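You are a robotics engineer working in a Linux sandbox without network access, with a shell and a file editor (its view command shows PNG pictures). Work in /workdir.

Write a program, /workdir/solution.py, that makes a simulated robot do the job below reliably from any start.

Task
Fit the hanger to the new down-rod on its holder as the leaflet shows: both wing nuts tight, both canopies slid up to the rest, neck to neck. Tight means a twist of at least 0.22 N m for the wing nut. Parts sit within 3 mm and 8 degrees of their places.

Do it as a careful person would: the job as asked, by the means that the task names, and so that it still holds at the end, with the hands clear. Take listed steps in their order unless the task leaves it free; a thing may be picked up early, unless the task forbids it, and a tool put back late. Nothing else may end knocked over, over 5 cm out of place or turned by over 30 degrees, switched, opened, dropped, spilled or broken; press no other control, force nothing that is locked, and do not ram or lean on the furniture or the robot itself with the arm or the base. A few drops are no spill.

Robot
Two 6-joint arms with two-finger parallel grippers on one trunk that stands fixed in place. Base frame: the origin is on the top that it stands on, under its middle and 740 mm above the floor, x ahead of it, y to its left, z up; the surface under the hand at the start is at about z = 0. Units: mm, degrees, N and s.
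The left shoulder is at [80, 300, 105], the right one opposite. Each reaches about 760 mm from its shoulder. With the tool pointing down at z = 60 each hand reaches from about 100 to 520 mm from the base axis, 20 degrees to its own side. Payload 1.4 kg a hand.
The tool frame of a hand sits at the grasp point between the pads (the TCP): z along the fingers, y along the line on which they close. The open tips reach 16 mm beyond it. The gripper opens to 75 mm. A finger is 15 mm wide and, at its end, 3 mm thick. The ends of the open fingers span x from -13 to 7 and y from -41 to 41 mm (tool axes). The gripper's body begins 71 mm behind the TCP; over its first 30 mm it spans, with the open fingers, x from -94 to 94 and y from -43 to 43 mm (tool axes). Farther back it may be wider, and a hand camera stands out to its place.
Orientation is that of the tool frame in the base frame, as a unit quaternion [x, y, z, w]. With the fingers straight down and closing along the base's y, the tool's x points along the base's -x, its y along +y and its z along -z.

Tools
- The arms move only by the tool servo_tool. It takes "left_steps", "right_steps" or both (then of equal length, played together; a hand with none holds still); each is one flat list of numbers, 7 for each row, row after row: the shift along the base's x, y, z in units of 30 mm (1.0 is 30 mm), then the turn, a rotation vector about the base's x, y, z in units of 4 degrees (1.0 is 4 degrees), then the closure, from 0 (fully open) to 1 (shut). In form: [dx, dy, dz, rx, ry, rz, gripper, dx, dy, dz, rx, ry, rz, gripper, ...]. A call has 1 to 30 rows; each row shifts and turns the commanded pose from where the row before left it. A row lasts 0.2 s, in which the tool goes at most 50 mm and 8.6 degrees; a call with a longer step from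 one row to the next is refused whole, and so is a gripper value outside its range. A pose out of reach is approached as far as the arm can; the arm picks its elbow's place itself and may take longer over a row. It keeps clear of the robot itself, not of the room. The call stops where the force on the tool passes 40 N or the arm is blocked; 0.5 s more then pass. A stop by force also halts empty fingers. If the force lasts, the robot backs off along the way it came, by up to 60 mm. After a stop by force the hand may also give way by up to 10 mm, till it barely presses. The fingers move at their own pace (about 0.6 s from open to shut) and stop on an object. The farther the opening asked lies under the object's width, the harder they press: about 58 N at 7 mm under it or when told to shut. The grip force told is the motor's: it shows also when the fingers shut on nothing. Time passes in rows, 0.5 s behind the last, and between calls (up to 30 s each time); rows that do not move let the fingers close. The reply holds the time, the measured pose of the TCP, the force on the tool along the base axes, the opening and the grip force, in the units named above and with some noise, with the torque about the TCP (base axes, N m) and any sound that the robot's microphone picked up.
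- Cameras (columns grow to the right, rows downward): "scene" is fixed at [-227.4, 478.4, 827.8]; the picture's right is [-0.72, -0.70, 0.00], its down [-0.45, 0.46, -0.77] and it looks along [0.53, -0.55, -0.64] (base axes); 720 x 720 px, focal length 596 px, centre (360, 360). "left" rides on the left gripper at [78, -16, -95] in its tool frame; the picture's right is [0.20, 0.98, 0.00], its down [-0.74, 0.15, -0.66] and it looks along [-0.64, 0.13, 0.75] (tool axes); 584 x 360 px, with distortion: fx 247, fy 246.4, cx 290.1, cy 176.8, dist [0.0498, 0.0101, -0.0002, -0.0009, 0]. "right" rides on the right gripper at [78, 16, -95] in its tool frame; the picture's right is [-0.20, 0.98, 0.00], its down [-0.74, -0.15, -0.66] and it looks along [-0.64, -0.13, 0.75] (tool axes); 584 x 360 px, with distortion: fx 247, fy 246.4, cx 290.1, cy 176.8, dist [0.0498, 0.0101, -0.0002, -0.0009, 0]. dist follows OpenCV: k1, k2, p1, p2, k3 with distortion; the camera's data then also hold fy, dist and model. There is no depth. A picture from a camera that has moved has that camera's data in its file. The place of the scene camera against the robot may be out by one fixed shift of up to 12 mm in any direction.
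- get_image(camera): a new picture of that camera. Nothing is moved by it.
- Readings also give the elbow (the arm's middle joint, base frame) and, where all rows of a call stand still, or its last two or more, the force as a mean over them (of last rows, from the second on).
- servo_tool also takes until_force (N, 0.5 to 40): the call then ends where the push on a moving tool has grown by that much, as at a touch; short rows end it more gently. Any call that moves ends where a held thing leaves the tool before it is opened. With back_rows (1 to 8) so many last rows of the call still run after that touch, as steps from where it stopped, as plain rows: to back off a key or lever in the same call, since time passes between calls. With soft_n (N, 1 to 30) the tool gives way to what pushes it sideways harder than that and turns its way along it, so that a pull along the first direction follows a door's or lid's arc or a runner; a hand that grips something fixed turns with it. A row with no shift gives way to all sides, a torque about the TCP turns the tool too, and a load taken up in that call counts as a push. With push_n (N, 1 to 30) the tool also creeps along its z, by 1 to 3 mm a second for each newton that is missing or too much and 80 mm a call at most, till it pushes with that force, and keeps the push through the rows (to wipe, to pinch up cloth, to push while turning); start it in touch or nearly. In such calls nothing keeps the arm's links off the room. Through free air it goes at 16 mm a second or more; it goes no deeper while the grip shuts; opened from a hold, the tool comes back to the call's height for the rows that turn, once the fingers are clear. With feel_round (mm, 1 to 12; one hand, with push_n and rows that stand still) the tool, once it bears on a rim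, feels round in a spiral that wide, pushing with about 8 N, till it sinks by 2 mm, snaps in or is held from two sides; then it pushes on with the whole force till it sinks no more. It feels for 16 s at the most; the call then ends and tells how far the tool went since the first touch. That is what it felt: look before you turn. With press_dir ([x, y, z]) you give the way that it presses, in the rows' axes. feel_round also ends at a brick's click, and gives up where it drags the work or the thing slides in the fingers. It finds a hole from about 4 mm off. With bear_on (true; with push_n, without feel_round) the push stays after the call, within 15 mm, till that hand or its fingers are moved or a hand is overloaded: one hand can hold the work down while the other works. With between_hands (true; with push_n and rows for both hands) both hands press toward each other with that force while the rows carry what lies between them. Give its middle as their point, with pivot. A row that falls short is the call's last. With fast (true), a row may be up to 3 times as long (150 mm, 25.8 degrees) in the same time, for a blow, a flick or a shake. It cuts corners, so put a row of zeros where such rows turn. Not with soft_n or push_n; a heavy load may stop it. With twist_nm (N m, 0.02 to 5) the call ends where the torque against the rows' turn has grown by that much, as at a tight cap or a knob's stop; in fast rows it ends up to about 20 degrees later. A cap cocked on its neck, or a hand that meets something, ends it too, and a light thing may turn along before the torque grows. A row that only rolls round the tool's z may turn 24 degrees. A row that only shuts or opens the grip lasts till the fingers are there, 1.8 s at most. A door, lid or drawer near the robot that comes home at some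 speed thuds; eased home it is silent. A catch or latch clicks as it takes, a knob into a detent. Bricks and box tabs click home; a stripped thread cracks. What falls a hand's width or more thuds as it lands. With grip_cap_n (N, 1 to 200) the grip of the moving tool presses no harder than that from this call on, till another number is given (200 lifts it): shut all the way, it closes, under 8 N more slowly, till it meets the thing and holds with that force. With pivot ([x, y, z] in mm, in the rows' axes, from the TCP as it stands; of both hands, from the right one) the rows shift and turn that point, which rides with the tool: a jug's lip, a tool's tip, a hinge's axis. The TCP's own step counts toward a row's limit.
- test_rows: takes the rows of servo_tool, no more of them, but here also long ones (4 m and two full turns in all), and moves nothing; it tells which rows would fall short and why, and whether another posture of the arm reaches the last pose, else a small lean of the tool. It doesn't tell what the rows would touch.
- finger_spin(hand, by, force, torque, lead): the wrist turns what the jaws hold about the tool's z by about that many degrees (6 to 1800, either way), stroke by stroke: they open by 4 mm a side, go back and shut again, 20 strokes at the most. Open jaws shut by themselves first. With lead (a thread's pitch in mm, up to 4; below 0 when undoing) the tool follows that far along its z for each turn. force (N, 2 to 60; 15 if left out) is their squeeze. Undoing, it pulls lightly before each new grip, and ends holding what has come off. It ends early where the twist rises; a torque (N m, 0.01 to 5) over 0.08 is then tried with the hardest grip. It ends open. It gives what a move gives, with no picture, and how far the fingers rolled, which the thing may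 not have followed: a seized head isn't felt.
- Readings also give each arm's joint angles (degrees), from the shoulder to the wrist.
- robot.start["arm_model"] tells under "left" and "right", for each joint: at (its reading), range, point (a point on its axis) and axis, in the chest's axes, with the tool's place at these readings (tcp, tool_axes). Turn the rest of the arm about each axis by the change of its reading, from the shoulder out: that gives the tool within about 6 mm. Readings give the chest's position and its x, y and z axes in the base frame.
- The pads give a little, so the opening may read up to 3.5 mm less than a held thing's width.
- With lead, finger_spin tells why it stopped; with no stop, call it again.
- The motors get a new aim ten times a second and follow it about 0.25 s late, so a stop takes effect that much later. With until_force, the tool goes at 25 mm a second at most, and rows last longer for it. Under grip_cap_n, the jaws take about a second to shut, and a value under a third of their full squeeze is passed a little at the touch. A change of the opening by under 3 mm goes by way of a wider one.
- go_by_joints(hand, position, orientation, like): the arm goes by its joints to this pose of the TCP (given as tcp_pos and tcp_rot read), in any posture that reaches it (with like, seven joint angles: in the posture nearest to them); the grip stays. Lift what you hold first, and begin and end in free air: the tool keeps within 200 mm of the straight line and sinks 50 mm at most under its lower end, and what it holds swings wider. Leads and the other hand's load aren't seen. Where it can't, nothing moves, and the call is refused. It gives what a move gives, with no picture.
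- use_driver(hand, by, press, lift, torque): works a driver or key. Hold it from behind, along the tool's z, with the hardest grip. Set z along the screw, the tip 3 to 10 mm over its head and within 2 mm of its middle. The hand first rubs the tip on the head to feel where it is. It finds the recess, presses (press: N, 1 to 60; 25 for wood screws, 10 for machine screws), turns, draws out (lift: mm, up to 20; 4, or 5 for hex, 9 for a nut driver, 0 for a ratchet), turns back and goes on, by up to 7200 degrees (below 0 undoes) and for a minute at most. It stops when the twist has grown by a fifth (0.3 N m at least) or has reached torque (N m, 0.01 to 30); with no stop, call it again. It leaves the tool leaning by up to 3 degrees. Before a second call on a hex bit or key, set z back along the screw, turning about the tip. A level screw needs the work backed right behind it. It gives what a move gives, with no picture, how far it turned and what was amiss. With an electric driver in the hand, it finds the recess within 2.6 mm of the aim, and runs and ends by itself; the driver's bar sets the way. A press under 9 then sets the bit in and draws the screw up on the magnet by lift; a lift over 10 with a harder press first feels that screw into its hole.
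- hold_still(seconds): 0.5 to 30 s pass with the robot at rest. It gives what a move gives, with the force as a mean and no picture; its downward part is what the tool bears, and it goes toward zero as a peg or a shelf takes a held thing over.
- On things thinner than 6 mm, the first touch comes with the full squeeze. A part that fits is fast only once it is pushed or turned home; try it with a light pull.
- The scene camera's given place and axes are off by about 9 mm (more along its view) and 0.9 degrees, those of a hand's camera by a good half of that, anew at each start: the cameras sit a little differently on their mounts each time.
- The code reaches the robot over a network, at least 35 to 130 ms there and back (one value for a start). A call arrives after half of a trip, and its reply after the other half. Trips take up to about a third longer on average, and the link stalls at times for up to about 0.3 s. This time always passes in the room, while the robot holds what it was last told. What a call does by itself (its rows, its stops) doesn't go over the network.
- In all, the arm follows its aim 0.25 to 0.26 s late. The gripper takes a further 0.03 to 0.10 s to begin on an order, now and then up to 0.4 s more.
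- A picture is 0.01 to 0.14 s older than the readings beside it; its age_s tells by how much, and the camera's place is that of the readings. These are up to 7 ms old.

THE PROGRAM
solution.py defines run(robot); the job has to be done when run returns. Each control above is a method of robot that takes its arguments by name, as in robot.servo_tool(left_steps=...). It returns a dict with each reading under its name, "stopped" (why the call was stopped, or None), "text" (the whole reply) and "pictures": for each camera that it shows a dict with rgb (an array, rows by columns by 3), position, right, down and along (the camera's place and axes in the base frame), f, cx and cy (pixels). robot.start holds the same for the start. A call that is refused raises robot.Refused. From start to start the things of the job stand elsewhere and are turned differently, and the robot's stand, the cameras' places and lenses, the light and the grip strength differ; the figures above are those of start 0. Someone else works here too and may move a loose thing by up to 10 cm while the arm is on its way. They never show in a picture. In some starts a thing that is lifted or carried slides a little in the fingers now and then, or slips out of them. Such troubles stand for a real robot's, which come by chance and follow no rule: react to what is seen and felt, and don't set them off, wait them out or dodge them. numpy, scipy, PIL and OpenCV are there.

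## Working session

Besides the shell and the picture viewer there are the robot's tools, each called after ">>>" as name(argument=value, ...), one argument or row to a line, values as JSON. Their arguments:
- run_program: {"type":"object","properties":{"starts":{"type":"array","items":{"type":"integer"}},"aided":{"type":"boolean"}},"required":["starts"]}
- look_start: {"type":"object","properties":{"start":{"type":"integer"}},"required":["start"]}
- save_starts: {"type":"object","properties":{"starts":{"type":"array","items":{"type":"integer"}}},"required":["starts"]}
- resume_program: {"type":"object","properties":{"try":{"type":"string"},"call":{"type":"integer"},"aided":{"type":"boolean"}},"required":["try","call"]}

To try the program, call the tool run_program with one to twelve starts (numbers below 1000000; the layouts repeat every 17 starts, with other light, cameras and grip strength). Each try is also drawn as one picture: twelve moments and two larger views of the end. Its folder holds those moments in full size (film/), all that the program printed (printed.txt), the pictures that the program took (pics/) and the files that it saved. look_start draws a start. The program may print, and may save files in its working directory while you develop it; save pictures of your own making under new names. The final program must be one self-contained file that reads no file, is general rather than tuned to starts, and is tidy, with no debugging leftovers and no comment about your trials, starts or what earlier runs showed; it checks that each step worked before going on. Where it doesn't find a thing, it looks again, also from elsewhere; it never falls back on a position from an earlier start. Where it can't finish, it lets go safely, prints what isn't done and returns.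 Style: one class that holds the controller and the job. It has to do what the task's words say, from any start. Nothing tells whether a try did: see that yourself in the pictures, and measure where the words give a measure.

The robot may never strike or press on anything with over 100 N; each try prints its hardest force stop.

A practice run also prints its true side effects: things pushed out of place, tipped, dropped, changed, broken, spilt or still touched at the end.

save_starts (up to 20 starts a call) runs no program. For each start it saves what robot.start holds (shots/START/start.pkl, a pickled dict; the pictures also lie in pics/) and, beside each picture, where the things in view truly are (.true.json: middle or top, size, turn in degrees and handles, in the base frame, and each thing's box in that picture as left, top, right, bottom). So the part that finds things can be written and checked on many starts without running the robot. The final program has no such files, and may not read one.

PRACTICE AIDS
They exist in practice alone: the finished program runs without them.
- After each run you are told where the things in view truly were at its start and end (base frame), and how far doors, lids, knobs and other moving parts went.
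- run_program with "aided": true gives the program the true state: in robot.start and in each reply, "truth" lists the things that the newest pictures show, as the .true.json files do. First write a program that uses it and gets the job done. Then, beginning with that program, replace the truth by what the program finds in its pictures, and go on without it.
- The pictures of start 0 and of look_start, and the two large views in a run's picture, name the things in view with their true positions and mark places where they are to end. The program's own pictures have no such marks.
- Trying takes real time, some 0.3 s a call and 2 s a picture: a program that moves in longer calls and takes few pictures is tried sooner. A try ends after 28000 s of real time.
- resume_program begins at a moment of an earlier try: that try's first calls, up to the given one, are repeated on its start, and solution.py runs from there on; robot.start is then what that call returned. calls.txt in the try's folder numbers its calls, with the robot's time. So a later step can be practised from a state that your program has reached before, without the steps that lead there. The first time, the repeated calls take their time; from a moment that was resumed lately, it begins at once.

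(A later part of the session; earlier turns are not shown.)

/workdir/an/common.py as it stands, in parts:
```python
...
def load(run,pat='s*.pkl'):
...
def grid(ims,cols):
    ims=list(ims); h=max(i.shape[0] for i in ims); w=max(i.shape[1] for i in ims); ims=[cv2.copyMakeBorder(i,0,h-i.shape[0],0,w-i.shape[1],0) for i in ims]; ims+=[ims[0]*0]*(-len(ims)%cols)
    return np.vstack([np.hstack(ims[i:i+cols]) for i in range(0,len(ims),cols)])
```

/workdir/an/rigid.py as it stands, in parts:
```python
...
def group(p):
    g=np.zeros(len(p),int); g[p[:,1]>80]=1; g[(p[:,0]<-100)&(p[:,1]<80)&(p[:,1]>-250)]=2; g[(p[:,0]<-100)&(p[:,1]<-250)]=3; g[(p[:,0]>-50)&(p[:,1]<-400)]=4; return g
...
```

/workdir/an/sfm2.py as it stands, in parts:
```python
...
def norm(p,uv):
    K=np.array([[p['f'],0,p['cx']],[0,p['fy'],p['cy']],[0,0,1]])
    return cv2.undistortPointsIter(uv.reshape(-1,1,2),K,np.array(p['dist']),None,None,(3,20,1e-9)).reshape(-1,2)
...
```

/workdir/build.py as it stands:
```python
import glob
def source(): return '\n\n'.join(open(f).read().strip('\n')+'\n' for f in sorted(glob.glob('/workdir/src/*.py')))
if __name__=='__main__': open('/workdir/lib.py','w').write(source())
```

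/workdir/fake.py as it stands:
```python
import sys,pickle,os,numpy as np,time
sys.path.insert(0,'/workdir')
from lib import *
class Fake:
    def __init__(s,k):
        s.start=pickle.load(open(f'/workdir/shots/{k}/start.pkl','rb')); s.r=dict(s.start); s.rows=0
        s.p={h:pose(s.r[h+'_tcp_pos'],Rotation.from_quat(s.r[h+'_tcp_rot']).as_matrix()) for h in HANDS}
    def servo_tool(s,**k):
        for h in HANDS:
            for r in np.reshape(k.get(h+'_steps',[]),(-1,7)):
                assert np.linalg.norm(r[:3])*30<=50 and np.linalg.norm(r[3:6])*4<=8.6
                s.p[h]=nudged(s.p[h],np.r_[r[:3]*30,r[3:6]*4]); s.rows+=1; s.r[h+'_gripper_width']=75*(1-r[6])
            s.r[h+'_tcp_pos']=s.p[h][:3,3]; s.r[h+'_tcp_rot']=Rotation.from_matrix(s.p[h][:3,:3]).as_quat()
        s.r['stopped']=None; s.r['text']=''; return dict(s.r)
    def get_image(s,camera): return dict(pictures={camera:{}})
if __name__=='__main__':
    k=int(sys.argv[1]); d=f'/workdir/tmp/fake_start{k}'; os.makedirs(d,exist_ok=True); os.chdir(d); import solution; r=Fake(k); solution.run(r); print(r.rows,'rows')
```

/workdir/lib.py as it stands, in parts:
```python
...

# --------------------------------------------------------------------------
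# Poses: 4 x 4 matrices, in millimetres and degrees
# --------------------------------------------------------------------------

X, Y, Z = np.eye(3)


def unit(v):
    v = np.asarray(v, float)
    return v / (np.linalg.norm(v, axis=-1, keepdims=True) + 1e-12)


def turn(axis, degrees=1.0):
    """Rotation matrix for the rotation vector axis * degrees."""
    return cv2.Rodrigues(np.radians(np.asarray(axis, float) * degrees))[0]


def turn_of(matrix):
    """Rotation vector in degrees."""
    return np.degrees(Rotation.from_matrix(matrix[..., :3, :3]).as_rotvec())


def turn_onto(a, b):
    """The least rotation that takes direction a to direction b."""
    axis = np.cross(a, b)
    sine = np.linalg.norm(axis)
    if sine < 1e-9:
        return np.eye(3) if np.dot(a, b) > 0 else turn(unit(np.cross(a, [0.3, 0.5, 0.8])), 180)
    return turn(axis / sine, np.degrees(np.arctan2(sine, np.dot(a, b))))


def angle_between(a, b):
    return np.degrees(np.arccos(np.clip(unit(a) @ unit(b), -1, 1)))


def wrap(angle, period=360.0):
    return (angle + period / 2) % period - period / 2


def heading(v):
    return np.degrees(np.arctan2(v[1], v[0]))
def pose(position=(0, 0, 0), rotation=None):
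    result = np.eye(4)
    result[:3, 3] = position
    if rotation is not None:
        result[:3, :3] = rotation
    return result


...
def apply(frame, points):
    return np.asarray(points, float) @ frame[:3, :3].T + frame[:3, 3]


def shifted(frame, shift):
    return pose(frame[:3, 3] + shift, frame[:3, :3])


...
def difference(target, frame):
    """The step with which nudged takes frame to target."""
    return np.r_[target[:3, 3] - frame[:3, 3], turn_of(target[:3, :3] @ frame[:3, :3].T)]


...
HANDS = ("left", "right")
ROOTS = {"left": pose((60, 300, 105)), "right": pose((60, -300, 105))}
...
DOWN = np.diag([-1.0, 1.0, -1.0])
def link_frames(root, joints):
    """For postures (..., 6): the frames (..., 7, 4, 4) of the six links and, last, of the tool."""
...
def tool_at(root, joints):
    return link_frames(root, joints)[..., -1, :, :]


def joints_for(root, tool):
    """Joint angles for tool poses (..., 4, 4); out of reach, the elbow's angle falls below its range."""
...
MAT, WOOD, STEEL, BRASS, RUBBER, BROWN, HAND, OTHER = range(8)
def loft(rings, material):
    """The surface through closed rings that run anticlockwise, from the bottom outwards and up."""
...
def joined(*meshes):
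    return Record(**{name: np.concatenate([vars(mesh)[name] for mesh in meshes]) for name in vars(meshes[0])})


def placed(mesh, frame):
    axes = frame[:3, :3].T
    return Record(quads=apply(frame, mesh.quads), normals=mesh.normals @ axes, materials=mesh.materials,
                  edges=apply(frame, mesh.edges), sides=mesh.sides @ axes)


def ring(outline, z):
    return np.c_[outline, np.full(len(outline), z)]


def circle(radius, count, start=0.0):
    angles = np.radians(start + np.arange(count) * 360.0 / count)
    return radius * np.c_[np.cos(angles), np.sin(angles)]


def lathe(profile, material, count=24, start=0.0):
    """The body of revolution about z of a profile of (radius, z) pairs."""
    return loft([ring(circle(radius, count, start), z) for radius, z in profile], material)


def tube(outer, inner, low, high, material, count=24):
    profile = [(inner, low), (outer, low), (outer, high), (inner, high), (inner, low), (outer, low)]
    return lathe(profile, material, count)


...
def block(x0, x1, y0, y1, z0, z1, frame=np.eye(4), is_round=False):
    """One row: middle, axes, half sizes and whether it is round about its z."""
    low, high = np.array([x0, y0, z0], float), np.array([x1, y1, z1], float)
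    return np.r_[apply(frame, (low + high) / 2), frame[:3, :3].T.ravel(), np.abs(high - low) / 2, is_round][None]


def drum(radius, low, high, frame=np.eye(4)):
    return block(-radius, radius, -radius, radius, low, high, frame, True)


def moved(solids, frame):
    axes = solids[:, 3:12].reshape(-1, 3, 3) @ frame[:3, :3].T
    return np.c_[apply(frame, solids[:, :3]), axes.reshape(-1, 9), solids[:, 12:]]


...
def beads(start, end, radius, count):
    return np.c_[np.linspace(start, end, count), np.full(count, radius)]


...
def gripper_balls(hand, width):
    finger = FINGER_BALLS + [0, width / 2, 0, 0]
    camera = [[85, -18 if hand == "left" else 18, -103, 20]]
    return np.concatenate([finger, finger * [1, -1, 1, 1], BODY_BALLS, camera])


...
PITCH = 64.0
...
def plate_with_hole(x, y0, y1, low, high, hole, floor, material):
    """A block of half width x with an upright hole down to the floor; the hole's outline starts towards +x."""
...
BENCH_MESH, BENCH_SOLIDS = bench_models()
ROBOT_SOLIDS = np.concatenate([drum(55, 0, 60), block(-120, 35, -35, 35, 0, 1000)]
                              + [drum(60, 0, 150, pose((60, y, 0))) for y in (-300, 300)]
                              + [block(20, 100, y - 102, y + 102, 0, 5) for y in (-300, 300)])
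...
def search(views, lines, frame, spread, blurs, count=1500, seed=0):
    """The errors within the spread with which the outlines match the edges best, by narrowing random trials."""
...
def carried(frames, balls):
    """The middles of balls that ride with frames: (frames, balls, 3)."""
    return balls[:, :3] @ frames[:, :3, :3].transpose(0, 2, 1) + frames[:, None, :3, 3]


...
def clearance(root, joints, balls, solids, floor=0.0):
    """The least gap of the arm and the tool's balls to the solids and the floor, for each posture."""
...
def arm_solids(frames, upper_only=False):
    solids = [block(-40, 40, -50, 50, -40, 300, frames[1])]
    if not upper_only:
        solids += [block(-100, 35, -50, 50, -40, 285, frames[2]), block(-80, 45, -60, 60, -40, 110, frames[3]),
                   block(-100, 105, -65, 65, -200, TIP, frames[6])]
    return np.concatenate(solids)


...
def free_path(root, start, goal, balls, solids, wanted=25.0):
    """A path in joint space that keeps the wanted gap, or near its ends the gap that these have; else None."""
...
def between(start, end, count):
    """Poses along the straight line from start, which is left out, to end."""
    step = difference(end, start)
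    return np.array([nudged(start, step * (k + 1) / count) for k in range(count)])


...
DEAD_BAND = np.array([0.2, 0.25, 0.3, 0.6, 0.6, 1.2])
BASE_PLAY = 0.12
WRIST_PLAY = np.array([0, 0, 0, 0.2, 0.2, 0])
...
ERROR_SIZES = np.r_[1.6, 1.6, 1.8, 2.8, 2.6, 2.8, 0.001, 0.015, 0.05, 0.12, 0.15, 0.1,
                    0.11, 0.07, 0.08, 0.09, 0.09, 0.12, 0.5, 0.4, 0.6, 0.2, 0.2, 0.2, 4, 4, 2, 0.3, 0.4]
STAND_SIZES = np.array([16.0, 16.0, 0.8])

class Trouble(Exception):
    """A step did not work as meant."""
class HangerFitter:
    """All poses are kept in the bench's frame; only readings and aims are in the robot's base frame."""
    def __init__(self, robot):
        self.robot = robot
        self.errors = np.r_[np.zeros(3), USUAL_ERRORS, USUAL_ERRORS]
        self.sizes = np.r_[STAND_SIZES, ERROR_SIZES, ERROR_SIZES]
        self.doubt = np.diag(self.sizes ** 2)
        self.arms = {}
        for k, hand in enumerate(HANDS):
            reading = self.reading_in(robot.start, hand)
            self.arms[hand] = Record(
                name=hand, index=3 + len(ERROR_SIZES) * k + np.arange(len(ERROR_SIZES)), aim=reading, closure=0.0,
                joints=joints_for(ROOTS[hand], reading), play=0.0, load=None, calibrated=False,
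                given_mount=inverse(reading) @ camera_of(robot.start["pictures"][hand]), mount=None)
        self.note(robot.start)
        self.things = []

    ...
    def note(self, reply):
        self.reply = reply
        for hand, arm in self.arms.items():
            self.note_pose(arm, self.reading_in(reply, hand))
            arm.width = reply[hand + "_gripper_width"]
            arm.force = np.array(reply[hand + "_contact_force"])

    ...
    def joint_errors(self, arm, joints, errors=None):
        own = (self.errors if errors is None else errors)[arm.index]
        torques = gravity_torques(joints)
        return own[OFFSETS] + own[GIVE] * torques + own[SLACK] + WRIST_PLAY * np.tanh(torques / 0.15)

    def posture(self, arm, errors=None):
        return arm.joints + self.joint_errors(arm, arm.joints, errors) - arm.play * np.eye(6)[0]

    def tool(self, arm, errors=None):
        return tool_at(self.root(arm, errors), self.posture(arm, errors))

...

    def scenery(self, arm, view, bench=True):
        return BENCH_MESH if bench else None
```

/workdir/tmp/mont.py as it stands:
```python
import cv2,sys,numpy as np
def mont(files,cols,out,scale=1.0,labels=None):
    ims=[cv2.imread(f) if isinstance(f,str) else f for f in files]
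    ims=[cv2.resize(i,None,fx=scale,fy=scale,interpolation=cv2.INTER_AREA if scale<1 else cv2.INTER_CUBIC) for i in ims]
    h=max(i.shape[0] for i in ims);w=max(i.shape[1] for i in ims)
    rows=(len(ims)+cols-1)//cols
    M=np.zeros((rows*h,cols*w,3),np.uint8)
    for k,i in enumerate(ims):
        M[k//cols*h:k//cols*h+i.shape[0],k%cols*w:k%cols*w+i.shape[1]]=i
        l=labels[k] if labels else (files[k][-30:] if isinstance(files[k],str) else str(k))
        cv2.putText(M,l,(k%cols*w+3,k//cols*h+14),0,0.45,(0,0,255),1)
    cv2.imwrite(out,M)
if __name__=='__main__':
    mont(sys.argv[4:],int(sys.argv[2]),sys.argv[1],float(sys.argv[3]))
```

View /workdir/tmp/a.png

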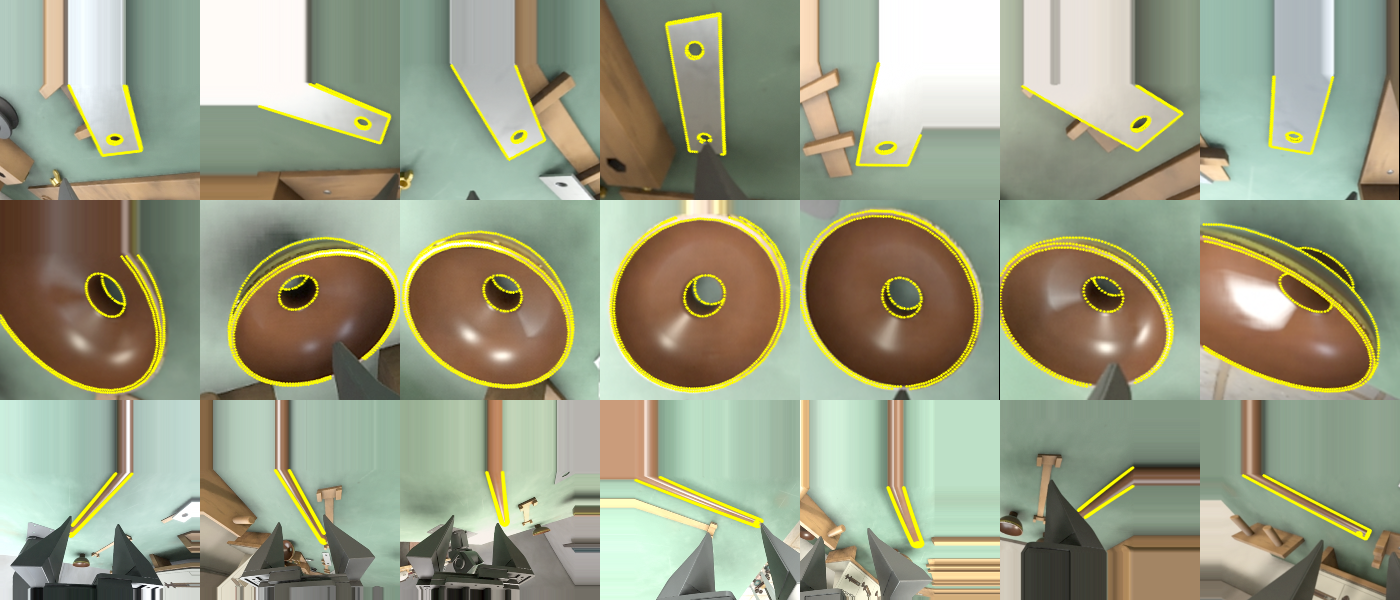

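```bash
cd /workdir
python - <<'E'
p='src/b_models.py'; s=open(p).read()
s+='''

# --------------------------------------------------------------------------
# The parts, each in a frame at its middle with z along its bore or shank
# --------------------------------------------------------------------------


def bolt_mesh():
    return joined(lathe([(0, -21), (7.45, -21), (7.45, -16.1), (0, -16.1)], STEEL, 6),
                  lathe([(3.85, -16.1), (3.85, 20.1), (3.1, 20.9), (0, 20.9)], STEEL, 14))


def strap_mesh():
    halves = [plate_with_hole(12.9, *sorted((0, side * 47)), -1.3, 1.3, circle(4.55, 16) + [0, side * PITCH / 2],
                              -1.3, STEEL) for side in (-1, 1)]
    return placed(joined(*halves), pose(rotation=turn(Z, 90)))


def reel_mesh():
    return lathe([(6.9, -8.6), (20.1, -8.6), (20.1, -7.6), (15.6, -2), (15.6, 2), (20.1, 7.6), (20.1, 8.6),
                  (6.9, 8.6), (6.9, -8.6), (20.1, -8.6)], RUBBER, 28)


def nut_mesh():
    edge = np.array([[7.3, -7.8], [18.4, 0.1], [19.3, 5.7], [17.2, 8.8], [12.1, 8.2], [5.9, -0.7]])
    middle = edge * 0 + edge.mean(0)
    wing = loft([ring(middle, -1.8), ring(edge, -1.8), ring(edge, 1.8), ring(middle, 1.8)], BRASS)
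    return joined(tube(7.55, 4.3, -8.7, -0.4, BRASS, 18),
                  *[placed(wing, pose(rotation=turn(Z, angle) @ turn(X, 90))) for angle in (0, 180)])


def rod_mesh():
    radius, meshes = 9.35, []
    for x in (-ROD_HOLE, ROD_HOLE):
        flat = circle(4.25, 14)
        rim = np.c_[flat + [x, 0], np.sqrt(radius ** 2 - flat[:, 1] ** 2) + 0.05]
        hole = loft([rim, rim * 0 + [x, 0, radius + 0.3]], OTHER)
        hole.edges = np.stack([rim, np.roll(rim, -1, 0)], 1)
        out, inward = unit(hole.edges.mean(1) * [0, 1, 1]), unit([x, 0, radius] - hole.edges.mean(1))
        hole.sides = np.stack([unit(out + 0.35 * inward), unit(out - 0.35 * inward)], 1)
        meshes += [hole, placed(hole, pose(rotation=turn(X, 180)))]
    return joined(placed(tube(radius, 8.4, -150.2, 150.2, BROWN), pose(rotation=turn(Y, 90))), *meshes)


def canopy_mesh():
    dome = [(13.5, -10.3), (18.5, -8.8), (26.8, -2.3), (32, 2.7), (36.3, 8.7), (38.7, 14.7), (40, 20.7)]
    inside = [(radius - 1.8, z + 1) for radius, z in dome[:1:-1]]
    return lathe([(10.4, -26), (13.5, -26), *dome, (40, 25.6), (38.4, 25.6), *inside, (10.4, -6.3), (10.4, -26),
                  (13.5, -26)], BROWN, 30)


def pinches_round(heights, width, depths, count=24):
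    """Pinches (point, closing direction, width, depth of the fingertips under the point) across a round part."""
    return [[0, 0, z, *direction, 0, width, depth] for z in heights for direction in circle(1, count) for depth in depths]


def kind_of(name, mesh, solids, balls, pinches, turns, flips, rests):
    """turns and flips give the part's symmetry; rests are its tilts about x and y when it lies on a flat top."""
    rotations = [turn(Z, angle) @ turn(X, flip) for angle in np.arange(turns) * 360 / turns for flip in (0, 180)[:1 + flips]]
    corners = np.unique(mesh.quads.reshape(-1, 3).round(2), axis=0)
    rests = [turn([*tilt, 0]) for tilt in rests]
    return Record(name=name, mesh=mesh, solids=np.concatenate(solids), balls=np.array(balls, float), corners=corners,
                  pinches=np.array(pinches, float), turns=turns, radius=np.linalg.norm(corners, axis=1).max(),
                  symmetries=np.array([pose(rotation=rotation) for rotation in rotations]),
                  rests=[pose((0, 0, -(corners @ rest[2]).min()), rest) for rest in rests])


ROD_HOLE = 135.2
ALONG_X = pose(rotation=turn(Y, 90))
BOLT = kind_of("bolt", bolt_mesh(), [drum(7.5, -21, -16), drum(4, -16, 21)], beads(-14 * Z, 14 * Z, 8, 3),
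               pinches_round((2, 10), 7.8, (3.5, 9)), 6, False, [(0, 0), (94.2, 0)])
STRAP = kind_of("strap", strap_mesh(), [block(-47, 47, -13, 13, -1.5, 1.5)],
                np.r_[beads([-45, -11, 0], [45, -11, 0], 3, 9), beads([-45, 11, 0], [45, 11, 0], 3, 9)],
                [[x, 0, 0, 0, side, 0, 26, 1.4] for x in (-14, -7, 0, 7, 14) for side in (-1, 1)], 2, True, [(0, 0)])
BUSH = kind_of("bush", tube(6.4, 4.45, -9.1, 9.1, BRASS, 18), [drum(6.5, -9.3, 9.3)], beads(-4 * Z, 4 * Z, 8, 2),
               pinches_round((0,), 13, (2, 5)), 24, True, [(0, 0), (90, 0)])
ROD = kind_of("rod", rod_mesh(), [drum(9.5, -150, 150, ALONG_X)], beads(-145 * X, 145 * X, 10.5, 22),
              [[x, 0, 0, 0, *direction, 19, 6] for x in (-75, -55, -35, 35, 55, 75) for direction in circle(1, 24)],
              2, True, [(0, 0)])
REEL = kind_of("reel", reel_mesh(), [drum(20, -9, 9)], np.c_[ring(circle(12, 8), 0), np.full(8, 11)],
               pinches_round((0,), 40, (8,)), 24, True, [(0, 0)])
WASHER = kind_of("washer", tube(11.95, 4.45, -0.8, 0.8, STEEL), [drum(12, -1, 1)],
                 np.c_[ring(circle(10, 8), 0), np.full(8, 2.5)], pinches_round((0,), 24, (0.9,)), 24, True, [(0, 0)])
NUT = kind_of("wing nut", nut_mesh(), [drum(7.5, -9, -0.5), block(-19.5, 19.5, -2, 2, -4, 9)],
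              [[0, 0, -3, 8], [-13, 0, 3, 7], [13, 0, 3, 7]],
              [[0, 0, -4.5, 0, side, 0, 15, 3] for side in (-1, 1)], 2, False, [(0, 0), (123, 0)])
CANOPY = kind_of("canopy", canopy_mesh(), [drum(13.5, -26, -10), drum(24, -10, -4), drum(32, -4, 3), drum(40, 3, 26)],
                 np.r_[np.c_[ring(circle(25, 10), 12), np.full(10, 17)], [[0, 0, -14, 17]]],
                 pinches_round((-18.5,), 27, (7,)), 24, False, [(0, 0), (53, 0), (180, 0)])
'''
open(p,'w').write(s)
p='src/e_job.py'; s=open(p).read()
s=s.replace("0.2, 0.2, 0.2, 4, 4, 2, 0.3, 0.4]","0.2, 0.2, 0.2, 9, 3, 2, 0.3, 0.4]")
s=s.replace("STAND_SIZES = np.array([16.0, 16.0, 0.8])","STAND_SIZES = np.array([14.0, 14.0, 0.8])")
s=s.replace("joints=joints_for(ROOTS[hand], reading), play=0.0,","joints=joints_for(ROOTS[hand], reading), play=0.0, lags=np.array([-DEAD_BAND, DEAD_BAND]),\n               ")
a=s.index("    def scenery")
s=s[:a]+'''    def scenery(self, arm, view, bench=True):
        return BENCH_MESH if bench else None

    # ---- moving ----

    def send(self, arm, aims, still=0, **options):
        """Play a row for each aim, then rows that stand still. False where the robot stopped short."""
        rows, last = [], arm.aim
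        for aim in aims:
            step = difference(aim, last)
            count = int(max(np.linalg.norm(step[:3]) / 48, np.linalg.norm(step[3:]) / 8.4)) + 1
            rows += [np.r_[step[:3] / 30 / count, step[3:] / 4 / count, arm.closure]] * count
            last = aim
        rows += [np.r_[np.zeros(6), arm.closure]] * still
        for first in range(0, len(rows), 30):
            steps = {arm.name + "_steps": np.concatenate(rows[first:first + 30]).tolist()}
            self.note(self.robot.servo_tool(**steps, **options))
            if self.reply["stopped"] or "out of reach" in self.reply["text"]:
                arm.aim = arm.reading
                return False
        arm.aim = last
        return True

    def follow(self, arm, postures, still=0, **options):
        """Go through true postures, each joint's aim leading by what its friction holds it back."""
        wanted = postures - self.joint_errors(arm, postures)
        wanted = postures - self.joint_errors(arm, wanted)
        aims, last, play, way = [], arm.joints - arm.play * np.eye(6)[0], arm.play, np.zeros(6)
        for joints in wanted:
            moving = np.abs(joints - last) > LEAST_STEP
            way, last = np.where(moving, np.sign(joints - last), way), np.where(moving, joints, last)
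            play = way[0] * BASE_PLAY if way[0] else play
            lead = arm.lags.mean(0) + way * np.diff(arm.lags, axis=0)[0] / 2
            aims.append(joints + lead + play * np.eye(6)[0])
        return self.send(arm, tool_at(ROOTS[arm.name], np.array(aims)), still, **options)

    def obstacles(self, arm, without=()):
        other = self.arms[HANDS[arm.name == "left"]]
        stand = pose((*self.errors[:2], 0), turn(Z, self.errors[2]))
        loads = [held.load.thing for held in self.arms.values() if held.load]
        things = [moved(thing.kind.solids, thing.frame) for thing in self.things
                  if not any(thing is skipped for skipped in (*without, *loads))]
        return np.concatenate([BENCH_SOLIDS, moved(ROBOT_SOLIDS, stand),
                               arm_solids(link_frames(self.root(other), self.posture(other)))] + things)

    def balls(self, arm):
        balls = gripper_balls(arm.name, arm.width)
        if arm.load:
            own = arm.load.thing.kind.balls
            balls = np.r_[balls, np.c_[apply(arm.load.grip, own[:, :3]), own[:, 3]]]
        return balls

    def travel(self, arm, goal, still=0):
        """Go to a tool pose through free air, the slower the nearer anything is."""
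        root, balls, solids = self.root(arm), self.balls(arm), self.obstacles(arm)
        path = free_path(root, self.posture(arm), joints_for(root, goal), balls, solids)
        if path is None:
            raise Trouble("no free way")
        tools = tool_at(root, path)
        lengths = np.linalg.norm(np.diff(carried(tools, balls), axis=0), axis=2).max(1)
        turns = np.linalg.norm(turn_of(tools[1:, :3, :3] @ tools[:-1, :3, :3].transpose(0, 2, 1)), axis=1)
        speeds = np.clip(8 + 1.2 * clearance(root, path, balls, solids), 10, 45)
        times = np.r_[0, np.cumsum(np.maximum(lengths / speeds[1:], turns / 7.5))]
        ramp = np.linspace(0, 1, int(times[-1]) + 4)[1:]
        ramp = np.cumsum(np.minimum(np.minimum(ramp, ramp[::-1]) * len(ramp) / 3, 1))
        postures = np.stack([np.interp(ramp / ramp[-1] * times[-1], times, column) for column in path.T], 1)
        if not self.follow(arm, postures, still):
            raise Trouble("the arm was stopped on its way")

    def glide(self, arm, goal, speed=6.0, still=0, **options):
        """Go straight to a tool pose, by speed millimetres a row."""
        step = difference(goal, self.tool(arm))
        count = int(max(np.linalg.norm(step[:3]), 2 * np.linalg.norm(step[3:])) / speed) + 1
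        return self.follow(arm, joints_for(self.root(arm), between(self.tool(arm), goal, count)), still, **options)
'''
s=s.replace("BASE_PLAY = 0.12","LEAST_STEP = np.array([0.02, 0.02, 0.025, 0.04, 0.05, 0.12])\nBASE_PLAY = 0.12")
open(p,'w').write(s)
E
python build.py
cat > probe.py <<'E'
import sys; sys.path.insert(0,'/workdir')
from lib import *
import pickle,json,glob,os,re,time
np.set_printoptions(linewidth=200,suppress=True,precision=2)
LS=[-150,150,-250,150,150,50,0,-450,50,150,-400,-100,-100,150,50,-250,50]
def start_no(): return int(re.search(r'start(\d+)',os.getcwd()).group(1))
def origin(k): return np.array([460-50*(k%17==10),LS[k%17]+164,0.])
def truth_of(k):
    T={}
    for f in glob.glob(f'/workdir/shots/{k%17}/pics/*.true.json'):
        for t in json.load(open(f))['things']: T[(t['name'],tuple(t['centre']))]=t
    return [t for t in T.values() if 'size' in t and 'plug' not in t['name'] and 'leaflet' not in t['name']]
E
cat > solution.py <<'E'
import sys; sys.path.insert(0,'/workdir')
from probe import *
def run(robot):
    s=HangerFitter(robot); k=start_no(); s.errors[:2]=-origin(k)[:2]; rng=np.random.default_rng(k); log=[]
    for h in HANDS:
        a=s.arms[h]; sg=1 if h=='left' else -1
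        for P,R in (((400,250*sg,110),turn(Y,-15)@turn(Z,20*sg)@DOWN),((330,120*sg,100),turn(Z,-110*sg)@turn(Y,20)@DOWN)):
            T=pose(P-origin(k),R); s.travel(a,T,2); q0=joints_for(ROOTS[h],a.reading)
            for i in range(45):
                G=shifted(T,rng.normal(0,1,3)*rng.choice([.5,1.5,3])); qt=joints_for(ROOTS[h],tool_at(ROOTS[h],joints_for(s.root(a),G)-s.joint_errors(a,q0)))
                before=a.joints; way=np.sign(qt-before)*(np.abs(qt-before)>LEAST_STEP); aim=qt+way*DEAD_BAND*rng.uniform(.5,1.2); old=joints_for(ROOTS[h],a.aim)
                s.send(a,[tool_at(ROOTS[h],aim)],0); q1=a.joints; q2=q3=q1*np.nan
                if i%3==0:
                    s.send(a,[],1); q2=a.joints; s.note(robot.hold_still(seconds=2)); q3=a.joints
                log.append((h,P[0],before,old,aim,q1,q2,q3,qt))
        s.travel(a,pose(np.array([300,330*sg,140])-origin(k),DOWN))
    pickle.dump(log,open('log.pk','wb'))
E
python fake.py 5 2>&1 | tail -3
```

```text
    s.send(a,[],1); q2=a.joints; s.note(robot.hold_still(seconds=2)); q3=a.joints
                                        ^^^^^^^^^^^^^^^^
AttributeError: 'Fake' object has no attribute 'hold_still'
```

```bash
cd /workdir && sed -i 's/^    def get_image/    def hold_still(s,seconds): return dict(s.r)\n&/' fake.py && python fake.py 5 2>&1 | tail -3
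```

```text
334 rows
```

>>> run_program(
  starts=[5,8],
)

```text
start 5: the program ran to its end; ended at 361 s after 306 calls; force stops 0; side effects: none; picture: runs/009_start5/film.png
truly, at the start (base frame, mm): hanger bolt middle [403.0, 335.0, 29.0], turned -5.0 degrees; hanger bolt middle [468.0, 479.0, 21.0], turned -68.0 degrees; hanger strap middle [276.0, 187.0, 2.0], turned -99.0 degrees; new down-rod middle [175.0, -94.0, 9.0], turned 114.0 degrees; brass bush middle [346.0, 301.0, 17.0], turned 178.0 degrees; rubber reel middle [447.0, 92.0, 17.0], turned 92.0 degrees; hanger strap middle [324.0, -17.0, 4.0], turned -105.0 degrees; wide washer middle [402.0, 403.0, 9.0], turned -82.0 degrees; wide washer middle [337.0, 353.0, 9.0], turned -87.0 degrees; new canopy middle [448.0, -50.0, 26.0], turned -4.0 degrees; new canopy middle [345.0, -446.0, 26.0], turned -150.0 degrees; wing nut middle [414.0, 496.0, 9.0], turned 79.0 degrees; wing nut middle [511.0, 532.0, 9.0], turned 111.0 degrees; yellow plug middle [399.0, 542.0, 7.0], turned -90.0 degrees; hanger leaflet middle [606.0, 50.0, 214.0], turned -90.0 degrees; yellow test lead middle [287.0, 600.0, 3.0]
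truly, at the end (base frame, mm): hanger bolt middle [403.0, 335.0, 29.0], turned -5.0 degrees; hanger bolt middle [468.0, 479.0, 21.0], turned -68.0 degrees; hanger strap middle [276.0, 187.0, 2.0], turned -99.0 degrees; new down-rod middle [175.0, -94.0, 9.0], turned 114.0 degrees; brass bush middle [346.0, 301.0, 17.0], turned 178.0 degrees; rubber reel middle [447.0, 92.0, 17.0], turned 92.0 degrees; hanger strap middle [324.0, -17.0, 4.0], turned -105.0 degrees; wide washer middle [402.0, 403.0, 9.0], turned -82.0 degrees; wide washer middle [337.0, 353.0, 9.0], turned -87.0 degrees; new canopy middle [448.0, -50.0, 26.0], turned -4.0 degrees; new canopy middle [345.0, -446.0, 26.0], turned -150.0 degrees; wing nut middle [414.0, 496.0, 9.0], turned 79.0 degrees; wing nut middle [511.0, 532.0, 9.0], turned 111.0 degrees; yellow plug middle [399.0, 542.0, 7.0], turned -90.0 degrees; yellow test lead middle [287.0, 600.0, 3.0]; yellow plug middle [399.0, 658.0, 7.0], turned -90.0 degrees

start 8: the program ran to its end; ended at 365 s after 306 calls; force stops 0; side effects: none; picture: runs/009_start8/film.png
truly, at the start (base frame, mm): hanger bolt middle [373.0, 346.0, 29.0], turned 179.0 degrees; hanger bolt middle [190.0, 194.0, 21.0], turned 144.0 degrees; hanger strap middle [274.0, 205.0, 2.0], turned -107.0 degrees; new down-rod middle [156.0, -71.0, 9.0], turned 85.0 degrees; brass bush middle [228.0, 513.0, 9.0], turned 88.0 degrees; rubber reel middle [396.0, 207.0, 9.0], turned 26.0 degrees; hanger strap middle [326.0, -19.0, 4.0], turned -80.0 degrees; wide washer middle [421.0, 341.0, 9.0], turned -116.0 degrees; wide washer middle [361.0, 387.0, 9.0], turned -63.0 degrees; new canopy middle [428.0, -336.0, 26.0], turned -44.0 degrees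; new canopy middle [398.0, -183.0, 26.0], turned 22.0 degrees; wing nut middle [329.0, 495.0, 9.0], turned -56.0 degrees; wing nut middle [593.0, 360.0, 9.0], turned 138.0 degrees; yellow plug middle [399.0, 542.0, 7.0], turned -90.0 degrees; hanger leaflet middle [606.0, 50.0, 214.0], turned -90.0 degrees; yellow test lead middle [287.0, 600.0, 3.0]
truly, at the end (base frame, mm): hanger bolt middle [373.0, 346.0, 29.0], turned 179.0 degrees; hanger bolt middle [190.0, 194.0, 21.0], turned 144.0 degrees; hanger strap middle [274.0, 205.0, 2.0], turned -107.0 degrees; new down-rod middle [156.0, -71.0, 9.0], turned 85.0 degrees; brass bush middle [228.0, 513.0, 9.0], turned 88.0 degrees; rubber reel middle [396.0, 207.0, 9.0], turned 26.0 degrees; wide washer middle [421.0, 341.0, 9.0], turned -116.0 degrees; wide washer middle [361.0, 387.0, 9.0], turned -63.0 degrees; new canopy middle [428.0, -336.0, 26.0], turned -44.0 degrees; new canopy middle [398.0, -183.0, 26.0], turned 22.0 degrees; wing nut middle [329.0, 495.0, 9.0], turned -56.0 degrees; wing nut middle [593.0, 360.0, 9.0], turned 138.0 degrees; yellow plug middle [399.0, 542.0, 7.0], turned -90.0 degrees; yellow test lead middle [287.0, 600.0, 3.0]; yellow plug middle [399.0, 658.0, 7.0], turned -90.0 degrees; hanger leaflet middle [606.0, 50.0, 214.0], turned -90.0 degrees
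```

```bash
cd /workdir/an && cat > z.py <<'E'
from common import *
ims=[]
for k in (5,8):
    L=pickle.load(open(f'../runs/009_start{k}/log.pk','rb'))
    for g in range(4):
        B,O,A,Q1,Q2,Q3,QT=[np.array([l[i] for l in L[g*45:g*45+45]]) for i in range(2,9)]
        print(k,L[g*45][:2],'q',B[0].round(0),'creep',np.nanmedian(np.abs(Q2-Q1),0).round(3),np.nanmedian(np.abs(Q3-Q2),0).round(3))
        if g in (0,3):
          for j in range(6):
            im=np.full((220,220,3),255,np.uint8); S=[.8,1.2,1.5,2,2,3.][j]; f=lambda x,y:(int(110+x/S*105),int(110-y/S*105))
            cv2.line(im,f(-S,0),f(S,0),(200,200,200)); cv2.line(im,f(0,-S),f(0,S),(200,200,200))
            for sg in (-1,1): cv2.line(im,f(sg*DEAD_BAND[j],0),f(sg*S,sg*(S-DEAD_BAND[j])),(0,180,0))
            for x,y in zip(A[:,j]-B[:,j],Q1[:,j]-B[:,j]): cv2.circle(im,f(x,y),2,(255,0,0),-1)
            cv2.putText(im,f'J{j+1} +-{S}',(3,12),0,.4,(0,0,0)); ims.append(im)
cv2.imwrite('/workdir/tmp/a.png',grid(ims,6))
E
python z.py
```

```text
5 ('left', 400) q [ -6.  11.  95.  59.  -1. -26.] creep [0.03 0.03 0.08 0.12 0.04 0.18] [0.01 0.02 0.05 0.03 0.   0.01]
5 ('left', 330) q [-49.  23.  88.  79. -17.  60.] creep [0.02 0.07 0.07 0.12 0.03 0.18] [0.   0.03 0.04 0.02 0.   0.01]
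5 ('right', 400) q [ 6. 11. 96. 58.  2. 26.] creep [0.03 0.05 0.09 0.14 0.04 0.15] [0.01 0.02 0.05 0.03 0.01 0.02]
5 ('right', 330) q [ 49.  23.  88.  79.  17. -60.] creep [0.03 0.03 0.05 0.14 0.03 0.17] [0.01 0.03 0.05 0.02 0.   0.01]
8 ('left', 400) q [ -6.  11.  96.  58.  -2. -26.] creep [0.03 0.03 0.05 0.09 0.04 0.22] [0.   0.02 0.04 0.02 0.   0.  ]
8 ('left', 330) q [-49.  23.  87.  79. -17.  60.] creep [0.03 0.04 0.07 0.17 0.02 0.16] [0.01 0.02 0.04 0.01 0.   0.01]
8 ('right', 400) q [ 6. 11. 95. 59.  2. 27.] creep [0.04 0.05 0.07 0.2  0.11 0.18] [0.02 0.02 0.04 0.02 0.   0.02]
8 ('right', 330) q [ 49.  23.  88.  79.  17. -60.] creep [0.04 0.07 0.09 0.19 0.1  0.24] [0.01 0.03 0.05 0.02 0.   0.01]
```

View /workdir/tmp/a.png

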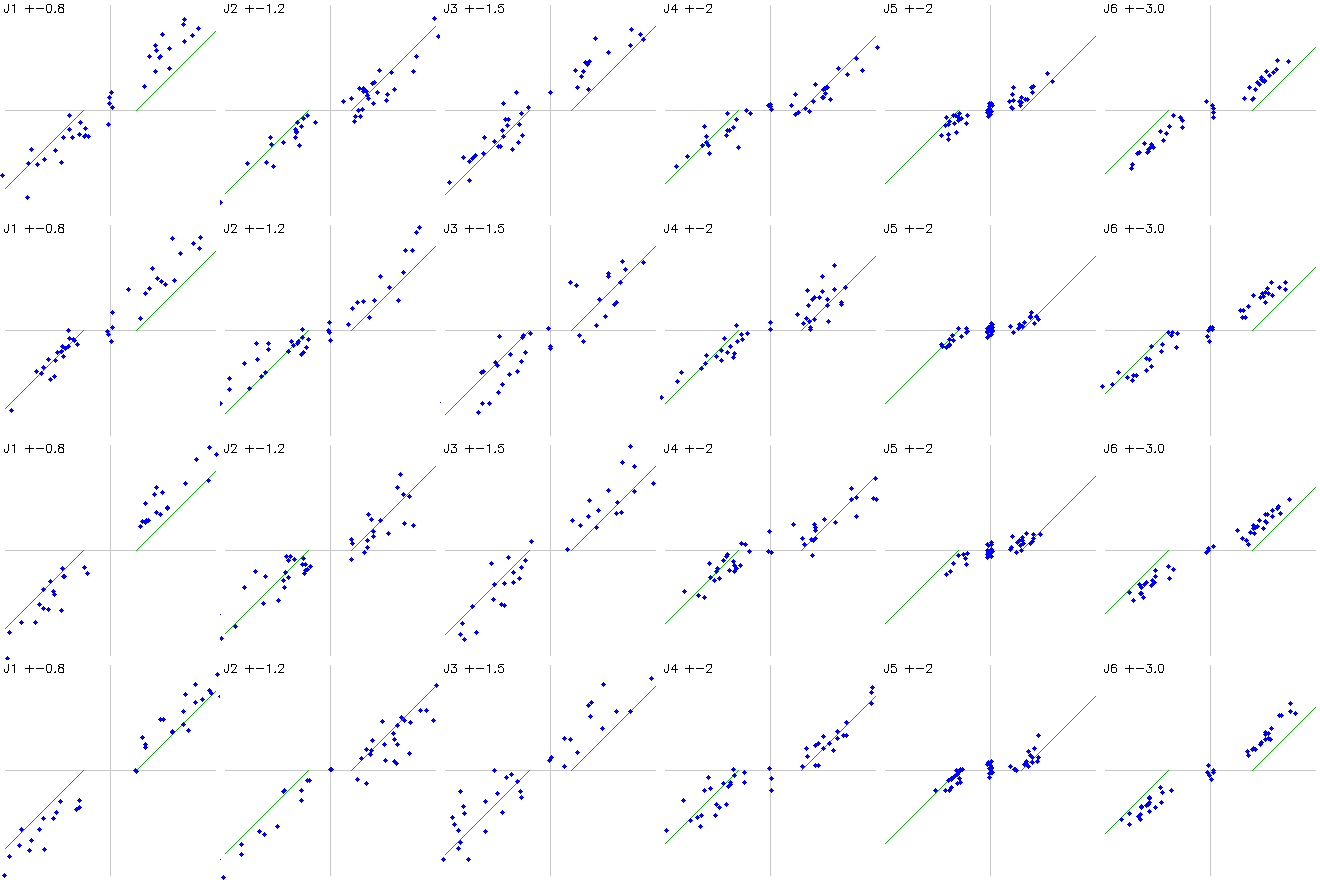

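```bash
cd /workdir/an && cat > z.py <<'E'
from common import *
from scipy.optimize import least_squares
for k in (5,8):
    L=pickle.load(open(f'../runs/009_start{k}/log.pk','rb'))
    for g in range(4):
        h=L[g*45][0]; B,O,A,Q1,Q2,Q3,QT=[np.array([l[i] for l in L[g*45:g*45+45]]) for i in range(2,9)]
        way=np.sign(A-B)*(np.abs(A-B)>.05); R=np.zeros((45,6)); out=[]
        for j in range(6):
            F=np.c_[np.ones(45),way[:,j],A[:,j]-B[:,j],O[:,j]-B[:,j]]; c=np.linalg.lstsq(F,Q1[:,j]-B[:,j],rcond=None)[0]; R[:,j]=Q1[:,j]-B[:,j]-F@c; out.append(c)
        T=tool_at(ROOTS[h],B[0]); J=np.stack([difference(tool_at(ROOTS[h],B[0]+.01*e),T)/.01 for e in np.eye(6)],1); C=R@J.T
        print(k,g,'res q',R.std(0),'cart',C.std(0),'auto',np.array([np.corrcoef(C[1:,j],C[:-1,j])[0,1] for j in range(3)]))
        if g==0: print(np.array(out).T)
        m=~np.isnan(Q2[:,0]); print('    lag at 0.5s',np.median((way*(A-Q1))[m],0),'1.2s',np.median((way*(A-Q2))[m],0),'3.2s',np.median((way*(A-Q3))[m],0),'cart creep',((Q2-Q1)[m]@J.T).std(0)[:3],((Q3-Q2)[m]@J.T).std(0)[:3])
print(open('../runs/009_start5/calls.txt').read()[:1500])
E
python z.py
```

```text
5 0 res q [0.1  0.12 0.17 0.15 0.11 0.15] cart [0.56 0.47 0.52 0.09 0.13 0.14] auto [-0.08  0.24  0.13]
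[[ 0.06 -0.07  0.14 -0.07  0.03  0.  ]
 [ 0.02 -0.15 -0.05 -0.29 -0.17 -0.23]
 [ 0.87  0.87  0.86  0.72  0.66  0.76]
 [-0.21 -0.03 -0.25  0.05  0.09  0.09]]
    lag at 0.5s [0.1  0.32 0.34 0.6  0.39 0.57] 1.2s [0.05 0.27 0.3  0.42 0.28 0.33] 3.2s [0.04 0.25 0.26 0.4  0.35 0.33] cart creep [0.55 0.36 0.19] [0.1  0.09 0.15]
5 1 res q [0.1  0.17 0.22 0.13 0.07 0.16] cart [0.61 0.74 0.54 0.11 0.1  0.12] auto [-0.24 -0.03 -0.23]
    lag at 0.5s [0.05 0.33 0.3  0.51 0.42 0.74] 1.2s [0.03 0.2  0.11 0.41 0.41 0.53] 3.2s [0.04 0.2  0.07 0.41 0.37 0.54] cart creep [0.56 0.5  0.38] [0.08 0.11 0.08]
5 2 res q [0.08 0.15 0.18 0.15 0.09 0.14] cart [0.6  0.46 0.59 0.1  0.14 0.15] auto [-0.06  0.37  0.2 ]
    lag at 0.5s [0.09 0.31 0.33 0.65 0.42 0.55] 1.2s [0.09 0.26 0.21 0.47 0.38 0.37] 3.2s [0.07 0.23 0.17 0.42 0.37 0.38] cart creep [0.75 0.19 0.17] [0.11 0.08 0.13]
5 3 res q [0.09 0.16 0.25 0.21 0.06 0.2 ] cart [0.54 0.62 0.66 0.14 0.11 0.15] auto [-0.16  0.01 -0.12]
    lag at 0.5s [0.2  0.23 0.21 0.43 0.45 0.88] 1.2s [0.16 0.23 0.12 0.34 0.42 0.67] 3.2s [0.2  0.2  0.14 0.3  0.42 0.67] cart creep [0.53 0.4  0.27] [0.17 0.11 0.1 ]
8 0 res q [0.08 0.17 0.23 0.16 0.09 0.13] cart [0.72 0.44 0.54 0.09 0.13 0.13] auto [0.08 0.05 0.07]
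[[ 0.02 -0.01  0.02  0.02 -0.03 -0.02]
 [-0.03 -0.15 -0.   -0.27 -0.08 -0.14]
 [ 0.93  0.83  0.83  0.74  0.43  0.66]
 [-0.16  0.02 -0.16  0.19 -0.1   0.11]]
    lag at 0.5s [0.07 0.28 0.24 0.65 0.37 0.65] 1.2s [0.05 0.2  0.15 0.54 0.33 0.49] 3.2s [0.04 0.21 0.15 0.54 0.33 0.48] cart creep [0.61 0.25 0.21] [0.11 0.06 0.08]
8 1 res q [0.08 0.15 0.24 0.17 0.07 0.16] cart [0.51 0.54 0.58 0.09 0.1  0.15] auto [ 0.12 -0.    0.34]
    lag at 0.5s [0.06 0.29 0.12 0.43 0.54 0.73] 1.2s [0.05 0.19 0.05 0.29 0.52 0.43] 3.2s [ 0.04  0.17 -0.    0.29  0.52  0.42] cart creep [0.59 0.62 0.52] [0.08 0.13 0.11]
8 2 res q [0.09 0.15 0.24 0.15 0.1  0.13] cart [0.72 0.5  0.57 0.08 0.12 0.11] auto [0.31 0.19 0.49]
    lag at 0.5s [0.06 0.28 0.16 0.66 0.38 0.67] 1.2s [0.02 0.28 0.09 0.46 0.32 0.38] 3.2s [0.01 0.26 0.06 0.46 0.32 0.36] cart creep [0.66 0.39 0.29] [0.09 0.09 0.11]
8 3 res q [0.09 0.16 0.26 0.2  0.1  0.17] cart [0.68 0.6  0.53 0.12 0.12 0.13] auto [ 0.22 -0.06  0.1 ]
    lag at 0.5s [0.11 0.12 0.2  0.54 0.46 0.63] 1.2s [0.08 0.1  0.02 0.4  0.33 0.42] 3.2s [ 0.07  0.08 -0.    0.35  0.33  0.43] cart creep [0.54 0.68 0.56] [0.09 0.13 0.11]
1 2.2 s servo_tool
2 3.0 s servo_tool
3 3.7 s servo_tool
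4 6.3 s hold_still
5 7.0 s servo_tool
6 7.8 s servo_tool
7 8.6 s servo_tool
8 9.3 s servo_tool
9 11.8 s hold_still
10 12.6 s servo_tool
11 13.4 s servo_tool
12 14.1 s servo_tool
13 14.9 s servo_tool
14 17.4 s hold_still
15 18.2 s servo_tool
16 18.9 s servo_tool
17 19.7 s servo_tool
18 20.5 s servo_tool
19 23.0 s hold_still
20 23.8 s servo_tool
21 24.5 s servo_tool
22 25.3 s servo_tool
23 26.0 s servo_tool
24 28.6 s hold_still
25 29.4 s servo_tool
26 30.2 s servo_tool
27 31.1 s servo_tool
28 31.9 s servo_tool
29 34.5 s hold_still
30 35.2 s servo_tool
31 36.0 s servo_tool
32 36.7 s servo_tool
33 37.5 s servo_tool
34 40.0 s hold_still
35 40.8 s servo_tool
36 41.6 s servo_tool
37 42.5 s servo_tool
38 43.3 s servo_tool
39 45.8 s hold_still
40 46.6 s servo_tool
41 47.4 s servo_tool
42 48.1 s servo_tool
43 48.9 s servo_tool
44 51.4 s hold_still
45 52.2 s servo_tool
46 53.0 s servo_tool
47 53.8 s servo_tool
48 54.6 s servo_tool
49 57.1 s hold_still
50 57.9 s servo_tool
51 58.6 s servo_tool
52 59.4 s servo_tool
53 60.1 s servo_tool
54 62.7 s hold_still
55 63.4 s servo_tool
56 64.2 s servo_tool
57 64.9 s servo_tool
58 65.7 s servo_tool
59 68.2 s hold_still
60 69.0 s servo_tool
61 69.8 s servo_tool
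62 70.5 s servo_tool
63 71.3 s servo_tool
64 73.8 s hold_still
65 74.6 s servo_tool
66 75.3 s servo_tool
67 76.1 s servo_tool
68 76.8 s servo_tool
69 79.4 s hold_still
70 80.3 s servo_tool
71 81.1 s servo_tool
72 81.9 s servo_tool
73 82
```

```bash
cd /workdir/an && cat > z.py <<'E'
from common import *
C1=[];C2=[];C3=[];ST=[]
for k in (5,8):
    L=pickle.load(open(f'../runs/009_start{k}/log.pk','rb'))
    for g in range(4):
        h=L[g*45][0]; B,O,A,Q1,Q2,Q3,QT=[np.array([l[i] for l in L[g*45:g*45+45]]) for i in range(2,9)]
        way=np.sign(A-B)*(np.abs(A-B)>.05); m=~np.isnan(Q2[:,0])
        T=tool_at(ROOTS[h],B[0]); J=np.stack([difference(tool_at(ROOTS[h],B[0]+.01*e),T)/.01 for e in np.eye(6)],1)
        for C,Q in ((C1,Q1),(C2,Q2),(C3,Q3)):
            R=np.zeros((m.sum(),6))
            for j in range(6):
                F=np.c_[np.ones(45),way[:,j]][m]; y=(Q-A)[m,j]; R[:,j]=y-F@np.linalg.lstsq(F,y,rcond=None)[0]
            C.append(R@J.T*np.sqrt(15/13))
        ST.append(np.linalg.norm(((A-O)@J.T)[m,:3],axis=1))
C1,C2,C3,ST=map(np.concatenate,(C1,C2,C3,ST))
print(C1.std(0),C2.std(0),C3.std(0)); print([np.corrcoef(C1[:,j],C2[:,j])[0,1].round(2) for j in range(3)])
o=np.argsort(ST)
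for p in np.array_split(o,4): print(ST[p].mean().round(1),C1[p,:3].std().round(2),C2[p,:3].std().round(2))
E
python z.py
```

```text
[0.82 0.63 0.64 0.15 0.19 0.26] [0.63 0.51 0.64 0.12 0.15 0.19] [0.62 0.52 0.64 0.12 0.14 0.19]
[np.float64(0.77), np.float64(0.77), np.float64(0.89)]
2.7 0.66 0.56
5.1 0.67 0.58
7.3 0.71 0.62
12.0 0.75 0.6
```

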